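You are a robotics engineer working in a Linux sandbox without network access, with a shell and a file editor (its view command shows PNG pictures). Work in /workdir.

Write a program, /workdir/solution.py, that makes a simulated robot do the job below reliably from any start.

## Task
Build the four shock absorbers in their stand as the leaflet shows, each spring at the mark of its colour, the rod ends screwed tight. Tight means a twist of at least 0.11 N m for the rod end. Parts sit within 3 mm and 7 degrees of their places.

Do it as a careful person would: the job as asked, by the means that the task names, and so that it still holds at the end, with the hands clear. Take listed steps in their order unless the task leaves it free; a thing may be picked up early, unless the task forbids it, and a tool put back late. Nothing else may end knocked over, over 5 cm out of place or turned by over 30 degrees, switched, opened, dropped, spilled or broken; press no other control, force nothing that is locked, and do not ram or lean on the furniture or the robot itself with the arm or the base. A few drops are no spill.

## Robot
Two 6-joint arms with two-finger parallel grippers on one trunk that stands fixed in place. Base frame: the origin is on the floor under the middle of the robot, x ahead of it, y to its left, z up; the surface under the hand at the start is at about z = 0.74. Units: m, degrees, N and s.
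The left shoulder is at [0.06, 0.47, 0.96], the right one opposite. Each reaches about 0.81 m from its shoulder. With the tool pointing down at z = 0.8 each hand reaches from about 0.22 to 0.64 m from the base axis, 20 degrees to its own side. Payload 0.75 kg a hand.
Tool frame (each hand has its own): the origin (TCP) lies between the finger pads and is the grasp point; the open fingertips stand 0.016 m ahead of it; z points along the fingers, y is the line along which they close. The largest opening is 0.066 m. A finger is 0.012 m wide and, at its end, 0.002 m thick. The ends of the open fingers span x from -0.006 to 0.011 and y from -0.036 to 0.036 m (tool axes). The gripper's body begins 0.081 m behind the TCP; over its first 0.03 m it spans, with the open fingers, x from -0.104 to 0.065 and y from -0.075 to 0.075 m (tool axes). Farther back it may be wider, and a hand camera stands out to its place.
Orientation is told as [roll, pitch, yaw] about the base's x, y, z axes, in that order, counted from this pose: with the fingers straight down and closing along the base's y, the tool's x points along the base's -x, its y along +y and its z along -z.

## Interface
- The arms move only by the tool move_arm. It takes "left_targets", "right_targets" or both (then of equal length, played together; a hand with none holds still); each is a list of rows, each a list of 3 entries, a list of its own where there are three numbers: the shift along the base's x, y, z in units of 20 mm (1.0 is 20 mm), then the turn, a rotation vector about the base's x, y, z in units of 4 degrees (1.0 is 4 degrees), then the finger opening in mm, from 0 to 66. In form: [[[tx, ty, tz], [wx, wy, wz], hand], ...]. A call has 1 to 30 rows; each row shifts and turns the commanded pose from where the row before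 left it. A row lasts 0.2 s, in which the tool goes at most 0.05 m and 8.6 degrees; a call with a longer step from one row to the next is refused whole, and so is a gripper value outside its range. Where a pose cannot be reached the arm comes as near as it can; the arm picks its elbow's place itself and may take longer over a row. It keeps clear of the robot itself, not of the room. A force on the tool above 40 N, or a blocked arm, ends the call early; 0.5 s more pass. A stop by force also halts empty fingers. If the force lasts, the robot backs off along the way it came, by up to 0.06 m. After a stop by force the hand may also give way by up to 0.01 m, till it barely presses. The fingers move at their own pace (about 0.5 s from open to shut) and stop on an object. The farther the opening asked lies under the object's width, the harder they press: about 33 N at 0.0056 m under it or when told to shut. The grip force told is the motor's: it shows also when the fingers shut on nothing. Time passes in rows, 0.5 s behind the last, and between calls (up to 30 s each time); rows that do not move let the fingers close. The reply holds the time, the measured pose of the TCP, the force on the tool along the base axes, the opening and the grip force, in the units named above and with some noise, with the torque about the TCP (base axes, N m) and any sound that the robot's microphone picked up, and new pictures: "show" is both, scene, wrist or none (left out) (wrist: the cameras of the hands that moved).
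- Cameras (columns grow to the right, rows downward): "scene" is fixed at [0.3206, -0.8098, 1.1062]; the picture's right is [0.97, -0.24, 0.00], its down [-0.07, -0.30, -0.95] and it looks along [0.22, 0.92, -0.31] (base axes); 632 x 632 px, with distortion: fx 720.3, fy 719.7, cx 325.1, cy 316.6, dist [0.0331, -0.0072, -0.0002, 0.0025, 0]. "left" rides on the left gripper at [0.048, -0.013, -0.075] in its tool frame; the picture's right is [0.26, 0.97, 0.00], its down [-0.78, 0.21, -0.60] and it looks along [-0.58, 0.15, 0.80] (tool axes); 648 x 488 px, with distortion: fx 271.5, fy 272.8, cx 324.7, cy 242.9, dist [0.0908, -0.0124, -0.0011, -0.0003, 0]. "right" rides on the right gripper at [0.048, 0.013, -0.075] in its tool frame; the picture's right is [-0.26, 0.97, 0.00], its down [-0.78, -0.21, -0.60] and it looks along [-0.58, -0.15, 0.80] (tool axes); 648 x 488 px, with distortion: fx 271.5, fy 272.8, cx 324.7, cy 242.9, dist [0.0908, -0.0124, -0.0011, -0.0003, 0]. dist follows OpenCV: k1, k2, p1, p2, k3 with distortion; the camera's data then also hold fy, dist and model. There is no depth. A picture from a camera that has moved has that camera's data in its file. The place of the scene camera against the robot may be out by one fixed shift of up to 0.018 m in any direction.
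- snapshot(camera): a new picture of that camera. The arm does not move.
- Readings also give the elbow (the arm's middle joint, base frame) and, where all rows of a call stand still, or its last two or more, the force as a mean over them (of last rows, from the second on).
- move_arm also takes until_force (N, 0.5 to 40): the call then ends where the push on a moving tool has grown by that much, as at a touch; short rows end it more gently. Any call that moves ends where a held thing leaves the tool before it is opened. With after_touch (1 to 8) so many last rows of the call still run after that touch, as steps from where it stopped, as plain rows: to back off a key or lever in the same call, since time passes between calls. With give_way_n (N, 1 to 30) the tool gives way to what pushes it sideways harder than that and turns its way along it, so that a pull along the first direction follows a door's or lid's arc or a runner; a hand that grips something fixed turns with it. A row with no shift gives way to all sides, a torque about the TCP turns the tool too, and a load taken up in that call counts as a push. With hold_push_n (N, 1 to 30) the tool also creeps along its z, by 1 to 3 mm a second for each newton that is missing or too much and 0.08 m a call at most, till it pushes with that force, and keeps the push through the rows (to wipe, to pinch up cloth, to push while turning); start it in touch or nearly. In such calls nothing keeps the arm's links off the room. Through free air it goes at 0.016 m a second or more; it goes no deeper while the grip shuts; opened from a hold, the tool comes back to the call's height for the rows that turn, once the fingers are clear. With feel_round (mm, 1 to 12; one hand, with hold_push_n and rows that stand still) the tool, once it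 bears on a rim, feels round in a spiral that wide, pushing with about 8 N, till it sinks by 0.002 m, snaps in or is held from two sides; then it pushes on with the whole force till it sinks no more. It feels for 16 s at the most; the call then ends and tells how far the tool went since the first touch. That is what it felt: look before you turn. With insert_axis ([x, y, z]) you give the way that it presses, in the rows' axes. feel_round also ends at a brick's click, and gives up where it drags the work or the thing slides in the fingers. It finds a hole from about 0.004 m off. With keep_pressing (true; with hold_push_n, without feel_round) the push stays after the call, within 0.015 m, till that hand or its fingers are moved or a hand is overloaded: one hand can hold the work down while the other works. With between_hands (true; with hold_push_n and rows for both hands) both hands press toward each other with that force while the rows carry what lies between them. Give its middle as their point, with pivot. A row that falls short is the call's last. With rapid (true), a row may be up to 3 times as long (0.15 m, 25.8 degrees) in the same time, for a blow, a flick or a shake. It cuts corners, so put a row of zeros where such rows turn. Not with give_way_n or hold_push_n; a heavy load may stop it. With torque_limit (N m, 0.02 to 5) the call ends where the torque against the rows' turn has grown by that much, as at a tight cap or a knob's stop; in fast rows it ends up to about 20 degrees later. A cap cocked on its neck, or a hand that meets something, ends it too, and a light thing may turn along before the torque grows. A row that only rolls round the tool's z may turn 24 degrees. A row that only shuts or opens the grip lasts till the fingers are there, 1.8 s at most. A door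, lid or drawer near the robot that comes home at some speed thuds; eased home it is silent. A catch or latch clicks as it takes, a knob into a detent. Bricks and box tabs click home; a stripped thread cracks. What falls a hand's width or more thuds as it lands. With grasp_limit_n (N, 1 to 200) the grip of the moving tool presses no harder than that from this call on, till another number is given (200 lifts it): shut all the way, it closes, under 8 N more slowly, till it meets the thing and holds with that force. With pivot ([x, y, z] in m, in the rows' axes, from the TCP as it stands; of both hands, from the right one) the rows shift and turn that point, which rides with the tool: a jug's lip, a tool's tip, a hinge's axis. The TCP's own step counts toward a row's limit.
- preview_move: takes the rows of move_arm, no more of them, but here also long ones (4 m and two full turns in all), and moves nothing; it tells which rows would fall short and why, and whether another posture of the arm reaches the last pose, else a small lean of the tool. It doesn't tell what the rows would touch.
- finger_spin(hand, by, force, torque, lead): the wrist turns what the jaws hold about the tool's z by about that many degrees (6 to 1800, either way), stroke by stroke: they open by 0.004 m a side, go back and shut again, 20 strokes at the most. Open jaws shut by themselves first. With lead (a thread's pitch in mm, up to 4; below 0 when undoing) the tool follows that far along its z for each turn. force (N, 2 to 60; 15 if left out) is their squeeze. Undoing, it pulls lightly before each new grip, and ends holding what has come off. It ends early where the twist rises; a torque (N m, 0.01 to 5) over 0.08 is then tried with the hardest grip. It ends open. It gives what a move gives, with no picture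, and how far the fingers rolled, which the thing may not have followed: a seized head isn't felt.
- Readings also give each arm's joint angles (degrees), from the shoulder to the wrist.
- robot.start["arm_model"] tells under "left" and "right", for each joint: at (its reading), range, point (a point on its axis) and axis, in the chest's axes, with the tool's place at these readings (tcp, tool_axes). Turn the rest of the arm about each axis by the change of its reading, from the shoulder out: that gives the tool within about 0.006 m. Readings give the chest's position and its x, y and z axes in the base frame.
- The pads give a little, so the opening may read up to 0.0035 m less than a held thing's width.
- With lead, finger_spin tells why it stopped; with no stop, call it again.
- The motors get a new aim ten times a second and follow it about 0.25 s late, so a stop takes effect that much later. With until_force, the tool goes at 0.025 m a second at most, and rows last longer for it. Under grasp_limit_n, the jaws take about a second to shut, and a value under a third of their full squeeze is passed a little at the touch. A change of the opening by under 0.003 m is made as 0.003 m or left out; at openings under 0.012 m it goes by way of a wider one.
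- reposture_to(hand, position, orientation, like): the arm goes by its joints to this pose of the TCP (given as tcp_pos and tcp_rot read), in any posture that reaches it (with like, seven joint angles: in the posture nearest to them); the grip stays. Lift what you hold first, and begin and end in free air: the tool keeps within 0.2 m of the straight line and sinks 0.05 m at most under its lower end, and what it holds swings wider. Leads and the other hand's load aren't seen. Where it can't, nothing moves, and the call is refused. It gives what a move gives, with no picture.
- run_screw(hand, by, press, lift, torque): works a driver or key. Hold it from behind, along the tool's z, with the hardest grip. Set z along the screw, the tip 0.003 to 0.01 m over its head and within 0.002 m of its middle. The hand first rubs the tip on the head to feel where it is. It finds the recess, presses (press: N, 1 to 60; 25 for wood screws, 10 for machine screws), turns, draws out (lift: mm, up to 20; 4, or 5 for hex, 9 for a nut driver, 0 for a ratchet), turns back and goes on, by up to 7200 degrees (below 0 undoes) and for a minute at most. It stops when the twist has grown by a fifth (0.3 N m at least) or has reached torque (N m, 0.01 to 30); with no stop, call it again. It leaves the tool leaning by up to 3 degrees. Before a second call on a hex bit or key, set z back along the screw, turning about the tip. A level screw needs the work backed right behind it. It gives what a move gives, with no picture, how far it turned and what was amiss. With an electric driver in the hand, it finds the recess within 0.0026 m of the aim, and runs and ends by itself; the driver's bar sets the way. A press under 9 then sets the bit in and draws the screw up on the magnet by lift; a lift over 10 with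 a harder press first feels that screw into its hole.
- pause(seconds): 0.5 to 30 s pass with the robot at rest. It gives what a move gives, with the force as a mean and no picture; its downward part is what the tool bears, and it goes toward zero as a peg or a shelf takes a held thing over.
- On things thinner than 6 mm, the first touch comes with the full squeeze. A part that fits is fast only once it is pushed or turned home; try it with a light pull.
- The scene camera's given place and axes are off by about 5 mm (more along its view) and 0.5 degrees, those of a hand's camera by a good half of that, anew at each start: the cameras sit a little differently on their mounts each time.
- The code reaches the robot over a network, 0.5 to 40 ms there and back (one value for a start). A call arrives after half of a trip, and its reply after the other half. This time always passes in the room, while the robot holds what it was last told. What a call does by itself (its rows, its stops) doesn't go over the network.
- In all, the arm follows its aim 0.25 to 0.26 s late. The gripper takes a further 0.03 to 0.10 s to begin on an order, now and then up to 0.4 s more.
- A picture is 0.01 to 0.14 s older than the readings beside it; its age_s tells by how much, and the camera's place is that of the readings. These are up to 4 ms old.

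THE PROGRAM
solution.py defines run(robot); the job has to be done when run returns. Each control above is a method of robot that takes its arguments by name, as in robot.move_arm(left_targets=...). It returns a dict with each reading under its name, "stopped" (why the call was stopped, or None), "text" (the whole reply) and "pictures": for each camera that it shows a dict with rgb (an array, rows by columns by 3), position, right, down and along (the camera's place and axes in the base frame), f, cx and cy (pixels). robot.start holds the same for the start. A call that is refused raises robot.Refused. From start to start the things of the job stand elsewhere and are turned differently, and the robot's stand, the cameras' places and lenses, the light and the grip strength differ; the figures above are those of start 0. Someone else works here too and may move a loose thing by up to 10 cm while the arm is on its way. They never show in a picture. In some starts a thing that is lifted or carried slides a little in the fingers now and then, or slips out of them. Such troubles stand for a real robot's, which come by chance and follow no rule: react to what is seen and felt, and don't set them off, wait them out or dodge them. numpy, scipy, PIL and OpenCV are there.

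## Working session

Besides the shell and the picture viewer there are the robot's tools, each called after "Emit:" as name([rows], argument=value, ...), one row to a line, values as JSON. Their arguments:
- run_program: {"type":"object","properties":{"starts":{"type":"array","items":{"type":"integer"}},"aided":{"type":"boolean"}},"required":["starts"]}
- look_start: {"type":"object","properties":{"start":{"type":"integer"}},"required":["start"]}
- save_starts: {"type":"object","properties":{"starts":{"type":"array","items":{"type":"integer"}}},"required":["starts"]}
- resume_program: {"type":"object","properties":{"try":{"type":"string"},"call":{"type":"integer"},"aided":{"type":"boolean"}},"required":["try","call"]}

Start 0 reads:
clock: 0.0
left_tcp_pos: [0.3364, 0.2478, 1.0159]
left_tcp_rot: [0.6, 0.6, -0.1]
left_ft_force: [-0.4, 1.3, -0.2]
left_moment: [-0.03, 0.01, -0.01]
left_grip_width: 0.066
left_gripper_force: 0.1
left_joint angles: [38.9, 0.3, 0.0, 98.1, -0.1, 82.5, 38.7]
left_elbow: [0.1081, 0.432, 1.26]
right_tcp_pos: [0.3519, -0.0057, 0.9612]
right_tcp_rot: [-1.0, 0.5, 0.3]
right_ft_force: [-2.2, -3.4, -0.5]
right_moment: [0.06, -0.02, -0.01]
right_grip_width: 0.066
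right_gripper_force: 0.0
right_joint angles: [57.9, 44.8, 0.0, 39.4, 0.0, 96.8, 57.5]
right_elbow: [0.195, -0.2551, 1.131]
chest position: [0.0, 0.0002, 0.9601]
chest axes: [[1.0, 0.0004, 0.0], [-0.0004, 1.0, 0.0], [0.0, 0.0, 1.0]]
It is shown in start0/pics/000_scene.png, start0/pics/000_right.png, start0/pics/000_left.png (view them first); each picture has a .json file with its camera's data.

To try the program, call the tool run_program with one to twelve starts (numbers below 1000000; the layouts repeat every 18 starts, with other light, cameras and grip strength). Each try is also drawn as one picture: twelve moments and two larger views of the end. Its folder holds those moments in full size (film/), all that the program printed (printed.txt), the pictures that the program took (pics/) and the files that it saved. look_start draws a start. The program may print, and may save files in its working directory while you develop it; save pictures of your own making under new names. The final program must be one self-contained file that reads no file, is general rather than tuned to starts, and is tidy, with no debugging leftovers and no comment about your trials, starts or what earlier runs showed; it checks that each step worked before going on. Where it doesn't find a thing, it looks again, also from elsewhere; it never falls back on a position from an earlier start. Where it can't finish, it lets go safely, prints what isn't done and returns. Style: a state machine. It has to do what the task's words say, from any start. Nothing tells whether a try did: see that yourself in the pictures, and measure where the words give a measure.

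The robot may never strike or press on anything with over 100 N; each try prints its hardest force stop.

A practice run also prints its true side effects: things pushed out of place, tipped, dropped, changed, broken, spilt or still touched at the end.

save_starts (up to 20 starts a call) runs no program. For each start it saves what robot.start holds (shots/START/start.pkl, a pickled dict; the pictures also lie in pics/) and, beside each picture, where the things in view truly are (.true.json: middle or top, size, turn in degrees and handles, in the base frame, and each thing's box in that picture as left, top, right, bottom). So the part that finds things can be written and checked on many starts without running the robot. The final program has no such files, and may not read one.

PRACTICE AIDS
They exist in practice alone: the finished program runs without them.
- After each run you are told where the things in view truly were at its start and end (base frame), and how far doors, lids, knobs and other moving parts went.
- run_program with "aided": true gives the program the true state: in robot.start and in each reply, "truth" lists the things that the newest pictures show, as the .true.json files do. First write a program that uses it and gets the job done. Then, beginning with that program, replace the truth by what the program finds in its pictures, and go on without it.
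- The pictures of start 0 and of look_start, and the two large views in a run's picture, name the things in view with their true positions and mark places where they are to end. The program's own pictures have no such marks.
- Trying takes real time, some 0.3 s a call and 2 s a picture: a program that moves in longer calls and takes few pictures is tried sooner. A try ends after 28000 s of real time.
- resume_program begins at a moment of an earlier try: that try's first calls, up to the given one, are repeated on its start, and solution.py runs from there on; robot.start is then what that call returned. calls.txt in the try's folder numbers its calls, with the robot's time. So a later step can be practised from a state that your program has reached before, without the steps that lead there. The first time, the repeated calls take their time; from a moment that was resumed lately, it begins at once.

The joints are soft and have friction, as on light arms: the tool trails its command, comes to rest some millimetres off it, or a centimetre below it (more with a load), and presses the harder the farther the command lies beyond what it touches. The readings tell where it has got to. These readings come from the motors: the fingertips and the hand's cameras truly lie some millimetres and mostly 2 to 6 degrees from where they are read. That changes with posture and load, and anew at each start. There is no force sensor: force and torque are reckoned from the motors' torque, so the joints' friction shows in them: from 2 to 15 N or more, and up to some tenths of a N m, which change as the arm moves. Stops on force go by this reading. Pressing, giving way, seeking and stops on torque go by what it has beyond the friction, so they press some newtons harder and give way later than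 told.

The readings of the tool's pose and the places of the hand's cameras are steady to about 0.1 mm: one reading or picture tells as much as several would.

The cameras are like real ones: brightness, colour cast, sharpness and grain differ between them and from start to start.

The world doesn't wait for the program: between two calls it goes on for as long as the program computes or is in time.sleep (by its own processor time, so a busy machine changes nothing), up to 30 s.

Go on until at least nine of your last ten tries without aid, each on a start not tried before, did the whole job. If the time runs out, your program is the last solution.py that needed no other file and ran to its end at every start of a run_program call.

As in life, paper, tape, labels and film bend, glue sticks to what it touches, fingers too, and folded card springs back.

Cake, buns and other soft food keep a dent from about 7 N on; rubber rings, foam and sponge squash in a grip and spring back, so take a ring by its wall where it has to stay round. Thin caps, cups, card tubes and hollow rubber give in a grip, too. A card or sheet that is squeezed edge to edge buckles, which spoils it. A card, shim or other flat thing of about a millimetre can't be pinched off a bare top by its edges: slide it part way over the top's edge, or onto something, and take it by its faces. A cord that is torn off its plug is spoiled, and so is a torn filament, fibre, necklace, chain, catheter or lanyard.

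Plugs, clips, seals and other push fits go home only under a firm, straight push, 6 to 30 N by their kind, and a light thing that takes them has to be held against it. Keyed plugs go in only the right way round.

```bash
cd /workdir; ls -laR . | head -50; cat start0/pics/*.json; nproc; free -g; python3 -c "import cv2, scipy, numpy; print(cv2.__version__, scipy.__version__, numpy.__version__)"; pip list 2>/dev/null
```

```text
.:
total 16
drwxr-xr-x  4 agent agent 4096 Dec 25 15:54 .
drwxr-xr-x 22 root  root  4096 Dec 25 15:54 ..
drwxr-xr-x  2 agent agent 4096 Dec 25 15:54 pics
drwxr-xr-x  3 agent agent 4096 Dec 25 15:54 start0

./pics:
total 8
drwxr-xr-x 2 agent agent 4096 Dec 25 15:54 .
drwxr-xr-x 4 agent agent 4096 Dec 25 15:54 ..

./start0:
total 12
drwxr-xr-x 3 agent agent 4096 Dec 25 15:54 .
drwxr-xr-x 4 agent agent 4096 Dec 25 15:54 ..
drwxr-xr-x 2 agent agent 4096 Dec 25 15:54 pics

./start0/pics:
total 1500
drwxr-xr-x 2 agent agent   4096 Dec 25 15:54 .
drwxr-xr-x 3 agent agent   4096 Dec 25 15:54 ..
-rw-r--r-- 1 agent agent    277 Jan  1  1970 000_left.json
-rw-r--r-- 1 agent agent 431039 Jan  1  1970 000_left.png
-rw-r--r-- 1 agent agent    278 Jan  1  1970 000_right.json
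-rw-r--r-- 1 agent agent 429780 Jan  1  1970 000_right.png
-rw-r--r-- 1 agent agent    277 Jan  1  1970 000_scene.json
-rw-r--r-- 1 agent agent 649359 Jan  1  1970 000_scene.png
{"position": [0.2882, 0.234, 1.0911], "right": [-0.2538, 0.9671, 0.0135], "down": [0.7831, 0.1973, 0.5897], "along": [0.5677, 0.1602, -0.8075], "f": 271.5, "cx": 324.7, "cy": 242.9, "fy": 272.8, "dist": [0.0908, -0.0124, -0.0011, -0.0003, 0], "model": "radial", "age_s": 0.024}{"position": [0.3041, 0.0085, 1.036], "right": [0.2506, 0.9679, -0.0185], "down": [0.7829, -0.1914, 0.592], "along": [0.5694, -0.1628, -0.8057], "f": 271.5, "cx": 324.7, "cy": 242.9, "fy": 272.8, "dist": [0.0908, -0.0124, -0.0011, -0.0003, 0], "model": "radial", "age_s": 0.029}{"position": [0.3206, -0.8098, 1.1062], "right": [0.9716, -0.2365, 0.0], "down": [-0.0738, -0.3032, -0.9501], "along": [0.2247, 0.9231, -0.312], "f": 720.3, "cx": 325.1, "cy": 316.6, "fy": 719.7, "dist": [0.0331, -0.0072, -0.0002, 0.0025, 0], "model": "radial", "age_s": 0.033}2
               total        used        free      shared  buff/cache   available
Mem:               3           0           3           0           0           3
Swap:              0           0           0
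4.12.0 1.16.1 2.3.5
```

View /workdir/start0/pics/000_scene.png

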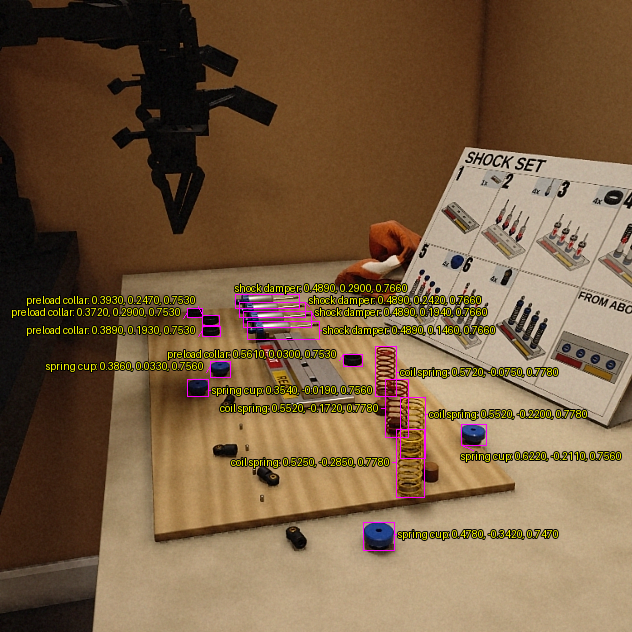

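View /workdir/start0/pics/000_right.png

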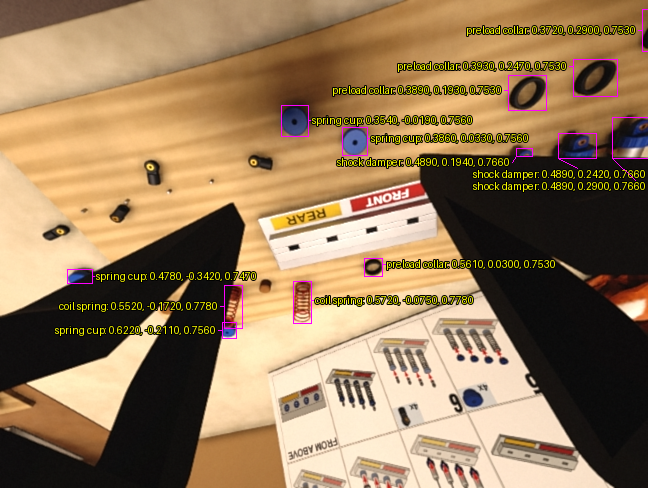

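View /workdir/start0/pics/000_left.png

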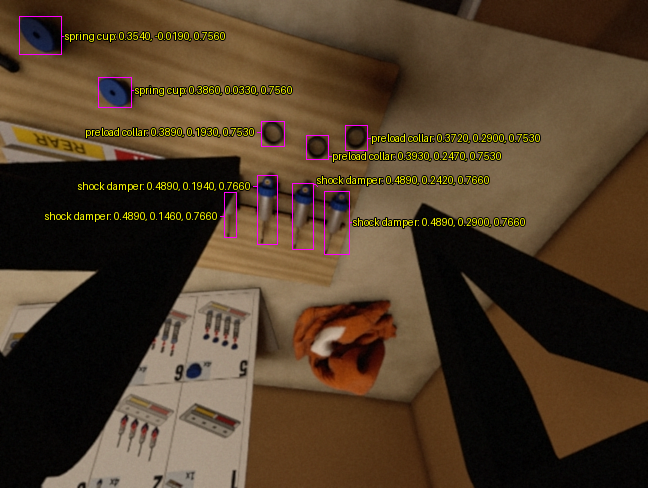

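Emit:
save_starts(starts=[0,1,2,3,4,5,6,7,8,9,10,11,12,13,14,15,16,17])

```text
shots/0: start.pkl, pics/000_scene.true.json, pics/000_right.true.json, pics/000_left.true.json
shots/1: start.pkl, pics/000_scene.true.json, pics/000_right.true.json, pics/000_left.true.json
shots/2: start.pkl, pics/000_scene.true.json, pics/000_right.true.json, pics/000_left.true.json
shots/3: start.pkl, pics/000_scene.true.json, pics/000_right.true.json, pics/000_left.true.json
shots/4: start.pkl, pics/000_scene.true.json, pics/000_right.true.json, pics/000_left.true.json
shots/5: start.pkl, pics/000_scene.true.json, pics/000_right.true.json, pics/000_left.true.json
shots/6: start.pkl, pics/000_scene.true.json, pics/000_right.true.json, pics/000_left.true.json
shots/7: start.pkl, pics/000_scene.true.json, pics/000_right.true.json, pics/000_left.true.json
shots/8: start.pkl, pics/000_scene.true.json, pics/000_right.true.json, pics/000_left.true.json
shots/9: start.pkl, pics/000_scene.true.json, pics/000_right.true.json, pics/000_left.true.json
shots/10: start.pkl, pics/000_scene.true.json, pics/000_right.true.json, pics/000_left.true.json
shots/11: start.pkl, pics/000_scene.true.json, pics/000_right.true.json, pics/000_left.true.json
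shots/12: start.pkl, pics/000_scene.true.json, pics/000_right.true.json, pics/000_left.true.json
shots/13: start.pkl, pics/000_scene.true.json, pics/000_right.true.json, pics/000_left.true.json
shots/14: start.pkl, pics/000_scene.true.json, pics/000_right.true.json, pics/000_left.true.json
shots/15: start.pkl, pics/000_scene.true.json, pics/000_right.true.json, pics/000_left.true.json
shots/16: start.pkl, pics/000_scene.true.json, pics/000_right.true.json, pics/000_left.true.json
shots/17: start.pkl, pics/000_scene.true.json, pics/000_right.true.json, pics/000_left.true.json
```

```bash
cd /workdir; ls -R shots | head -40; cat shots/0/pics/*scene.true.json
```

```text
shots:
0
1
10
11
12
13
14
15
16
17
2
3
4
5
6
7
8
9

shots/0:
pics
start.pkl

shots/0/pics:
000_left.json
000_left.png
000_left.true.json
000_right.json
000_right.png
000_right.true.json
000_scene.json
000_scene.png
000_scene.true.json

shots/1:
pics
start.pkl

shots/1/pics:
{"time_s": 0.0, "things": [{"name": "shock damper", "centre": [0.489, 0.146, 0.766], "size": [0.024, 0.024, 0.105], "yaw": -90.0, "tilt": 90, "foot_top_z": [0.754, 0.778], "box": [247, 321, 319, 339]}, {"name": "preload collar", "centre": [0.389, 0.193, 0.753], "size": [0.024, 0.024, 0.009], "yaw": -85.0, "tilt": 0, "foot_top_z": [0.749, 0.758], "box": [202, 326, 220, 336]}, {"name": "coil spring", "centre": [0.572, -0.075, 0.778], "size": [0.023, 0.023, 0.058], "yaw": -75.0, "tilt": 0, "foot_top_z": [0.749, 0.807], "box": [375, 346, 396, 396]}, {"name": "spring cup", "centre": [0.386, 0.033, 0.756], "size": [0.023, 0.023, 0.014], "yaw": 118.0, "tilt": 0, "foot_top_z": [0.749, 0.763], "box": [210, 361, 230, 377]}, {"name": "shock damper", "centre": [0.489, 0.194, 0.766], "size": [0.024, 0.024, 0.105], "yaw": -90.0, "tilt": 90, "foot_top_z":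 [0.754, 0.778], "box": [243, 311, 311, 327]}, {"name": "preload collar", "centre": [0.561, 0.03, 0.753], "size": [0.024, 0.024, 0.009], "yaw": 138.0, "tilt": 0, "foot_top_z": [0.749, 0.758], "box": [343, 354, 362, 366]}, {"name": "coil spring", "centre": [0.552, -0.172, 0.778], "size": [0.023, 0.023, 0.058], "yaw": -90.0, "tilt": 0, "foot_top_z": [0.749, 0.807], "box": [385, 379, 408, 437]}, {"name": "spring cup", "centre": [0.354, -0.019, 0.756], "size": [0.023, 0.023, 0.014], "yaw": -120.0, "tilt": 0, "foot_top_z": [0.749, 0.763], "box": [187, 379, 208, 396]}, {"name": "shock damper", "centre": [0.489, 0.242, 0.766], "size": [0.024, 0.024, 0.105], "yaw": -90.0, "tilt": 90, "foot_top_z": [0.754, 0.778], "box": [239, 302, 305, 317]}, {"name": "preload collar", "centre": [0.393, 0.247, 0.753], "size": [0.024, 0.024, 0.009], "yaw": 37.0, "tilt": 0, "foot_top_z": [0.749, 0.758], "box": [202, 315, 219, 325]}, {"name": "coil spring", "centre": [0.552, -0.22, 0.778], "size": [0.023, 0.023, 0.058], "yaw": -90.0, "tilt": 0, "foot_top_z": [0.749, 0.807], "box": [400, 397, 425, 458]}, {"name": "spring cup", "centre": [0.622, -0.211, 0.756], "size": [0.023, 0.023, 0.014], "yaw": -2.0, "tilt": 0, "foot_top_z": [0.749, 0.763], "box": [461, 424, 486, 445]}, {"name": "shock damper", "centre": [0.489, 0.29, 0.766], "size": [0.024, 0.024, 0.105], "yaw": -90.0, "tilt": 90, "foot_top_z": [0.754, 0.778], "box": [235, 294, 299, 308]}, {"name": "preload collar", "centre": [0.372, 0.29, 0.753], "size": [0.024, 0.024, 0.009], "yaw": -90.0, "tilt": 0, "foot_top_z": [0.749, 0.758], "box": [187, 308, 202, 317]}, {"name": "coil spring", "centre": [0.525, -0.285, 0.778], "size": [0.023, 0.023, 0.058], "yaw": 163.0, "tilt": 0, "foot_top_z": [0.749, 0.807], "box": [396, 429, 424, 497]}, {"name": "spring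 cup", "centre": [0.478, -0.342, 0.747], "size": [0.023, 0.023, 0.014], "yaw": -9.0, "tilt": 0, "foot_top_z": [0.74, 0.754], "box": [363, 522, 394, 550]}]}
```

```bash
cd /workdir; python3 -c "
import pickle, numpy as np
d=pickle.load(open('shots/0/start.pkl','rb'))
for k,v in d.items():
    if k=='pictures':
        for c,p in v.items(): print(c,{a:(b if a!='rgb' else b.shape) for a,b in p.items()})
    else: print(k,repr(v))
"
python3 -c "
from PIL import Image
import numpy as np
for g in range(2):
  W=Image.new('RGB',(632*3,632*3))
  for i in range(9):
    W.paste(Image.open(f'shots/{g*9+i}/pics/000_scene.png'),((i%3)*632,(i//3)*632))
  W.save(f'/tmp/scenes{g}.png')
"
```

```text
stopped None
text 'clock: 0.0\nleft_tcp_pos: [0.3364, 0.2478, 1.0159]\nleft_tcp_rot: [0.6, 0.6, -0.1]\nleft_ft_force: [-0.4, 1.3, -0.2]\nleft_moment: [-0.03, 0.01, -0.01]\nleft_grip_width: 0.066\nleft_gripper_force: 0.1\nleft_joint angles: [38.9, 0.3, 0.0, 98.1, -0.1, 82.5, 38.7]\nleft_elbow: [0.1081, 0.432, 1.26]\nright_tcp_pos: [0.3519, -0.0057, 0.9612]\nright_tcp_rot: [-1.0, 0.5, 0.3]\nright_ft_force: [-2.2, -3.4, -0.5]\nright_moment: [0.06, -0.02, -0.01]\nright_grip_width: 0.066\nright_gripper_force: 0.0\nright_joint angles: [57.9, 44.8, 0.0, 39.4, 0.0, 96.8, 57.5]\nright_elbow: [0.195, -0.2551, 1.131]\nchest position: [0.0, 0.0002, 0.9601]\nchest axes: [[1.0, 0.0004, 0.0], [-0.0004, 1.0, 0.0], [0.0, 0.0, 1.0]]'
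clock 0.0
left_tcp_pos [0.3364, 0.2478, 1.0159]
left_tcp_rot [0.6, 0.6, -0.1]
left_ft_force [-0.4, 1.3, -0.2]
left_moment [-0.03, 0.01, -0.01]
left_grip_width 0.066
left_gripper_force 0.1
left_joint angles [38.9, 0.3, 0.0, 98.1, -0.1, 82.5, 38.7]
left_elbow [0.1081, 0.432, 1.26]
right_tcp_pos [0.3519, -0.0057, 0.9612]
right_tcp_rot [-1.0, 0.5, 0.3]
right_ft_force [-2.2, -3.4, -0.5]
right_moment [0.06, -0.02, -0.01]
right_grip_width 0.066
right_gripper_force 0.0
right_joint angles [57.9, 44.8, 0.0, 39.4, 0.0, 96.8, 57.5]
right_elbow [0.195, -0.2551, 1.131]
chest position [0.0, 0.0002, 0.9601]
chest axes [[1.0, 0.0004, 0.0], [-0.0004, 1.0, 0.0], [0.0, 0.0, 1.0]]
scene {'position': array([ 0.3206, -0.8098,  1.1062]), 'right': array([ 0.9716, -0.2365,  0.    ]), 'down': array([-0.0738, -0.3032, -0.9501]), 'along': array([ 0.2247,  0.9231, -0.312 ]), 'f': 720.3, 'cx': 325.1, 'cy': 316.6, 'fy': 719.7, 'dist': array([ 0.0331, -0.0072, -0.0002,  0.0025,  0.    ]), 'model': 'radial', 'age_s': 0.033, 'rgb': (632, 632, 3)}
right {'position': array([0.3041, 0.0085, 1.036 ]), 'right': array([ 0.2506,  0.9679, -0.0185]), 'down': array([ 0.7829, -0.1914,  0.592 ]), 'along': array([ 0.5694, -0.1628, -0.8057]), 'f': 271.5, 'cx': 324.7, 'cy': 242.9, 'fy': 272.8, 'dist': array([ 0.0908, -0.0124, -0.0011, -0.0003,  0.    ]), 'model': 'radial', 'age_s': 0.029, 'rgb': (488, 648, 3)}
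left {'position': array([0.2882, 0.234 , 1.0911]), 'right': array([-0.2538,  0.9671,  0.0135]), 'down': array([0.7831, 0.1973, 0.5897]), 'along': array([ 0.5677,  0.1602, -0.8075]), 'f': 271.5, 'cx': 324.7, 'cy': 242.9, 'fy': 272.8, 'dist': array([ 0.0908, -0.0124, -0.0011, -0.0003,  0.    ]), 'model': 'radial', 'age_s': 0.024, 'rgb': (488, 648, 3)}
arm_model {'left': {'at': [38.85, 0.34, 0.0, 98.06, -0.06, 82.51, 38.7], 'range': [[-175.0, 175.0], [-104.0, 70.0], [0.0, 0.0], [2.0, 178.0], [-175.0, 175.0], [-105.0, 126.0], [-175.0, 175.0]], 'point': [[0.06, 0.47, -0.048], [0.06, 0.47, 0.0], [0.06, 0.47, 0.0], [0.1077, 0.4315, 0.2996], [0.2618, 0.3074, 0.2704], [0.3389, 0.2454, 0.2558], [0.3376, 0.2465, 0.1511]], 'axis': [[0.0, 0.0, -1.0], [0.6273, 0.7788, 0.0], [0.0, 0.0, 0.0], [0.6273, 0.7788, 0.0], [-0.7704, 0.6206, 0.1461], [0.6274, 0.7787, 0.0011], [0.0117, -0.0108, 0.9999]], 'slides': [False, False, False, False, False, False, False], 'tcp': [0.3366, 0.2475, 0.0561], 'tool_axes': [[-0.9999, 0.002, 0.0109], [0.0022, 0.9999, 0.0108], [-0.0109, 0.0108, -0.9999]]}, 'right': {'at': [57.87, 44.83, 0.0, 39.45, -0.02, 96.84, 57.51], 'range': [[-175.0, 175.0], [-104.0, 70.0], [0.0, 0.0], [2.0, 178.0], [-175.0, 175.0], [-105.0, 126.0], [-175.0, 175.0]], 'point': [[0.06, -0.47, -0.0481], [0.06, -0.47, 0.0], [0.06, -0.47, 0.0], [0.195, -0.2551, 0.1708], [0.3008, -0.0866, 0.1907], [0.3537, -0.0024, 0.2007], [0.3527, -0.0041, 0.096]], 'axis': [[0.0, 0.0, 1.0], [-0.8468, 0.5319, 0.0], [0.0, 0.0, 0.0], [-0.8468, 0.5319, 0.0], [0.5292, 0.8426, 0.0997], [-0.8468, 0.5319, -0.0003], [-0.0102, -0.0168, -0.9998]], 'slides': [False, False, False, False, False, False, False], 'tcp': [0.3518, -0.0057, 0.001], 'tool_axes': [[-0.9999, -0.0053, 0.0095], [-0.0054, 0.9998, -0.0167], [-0.0094, -0.0168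, -0.9998]]}}
```

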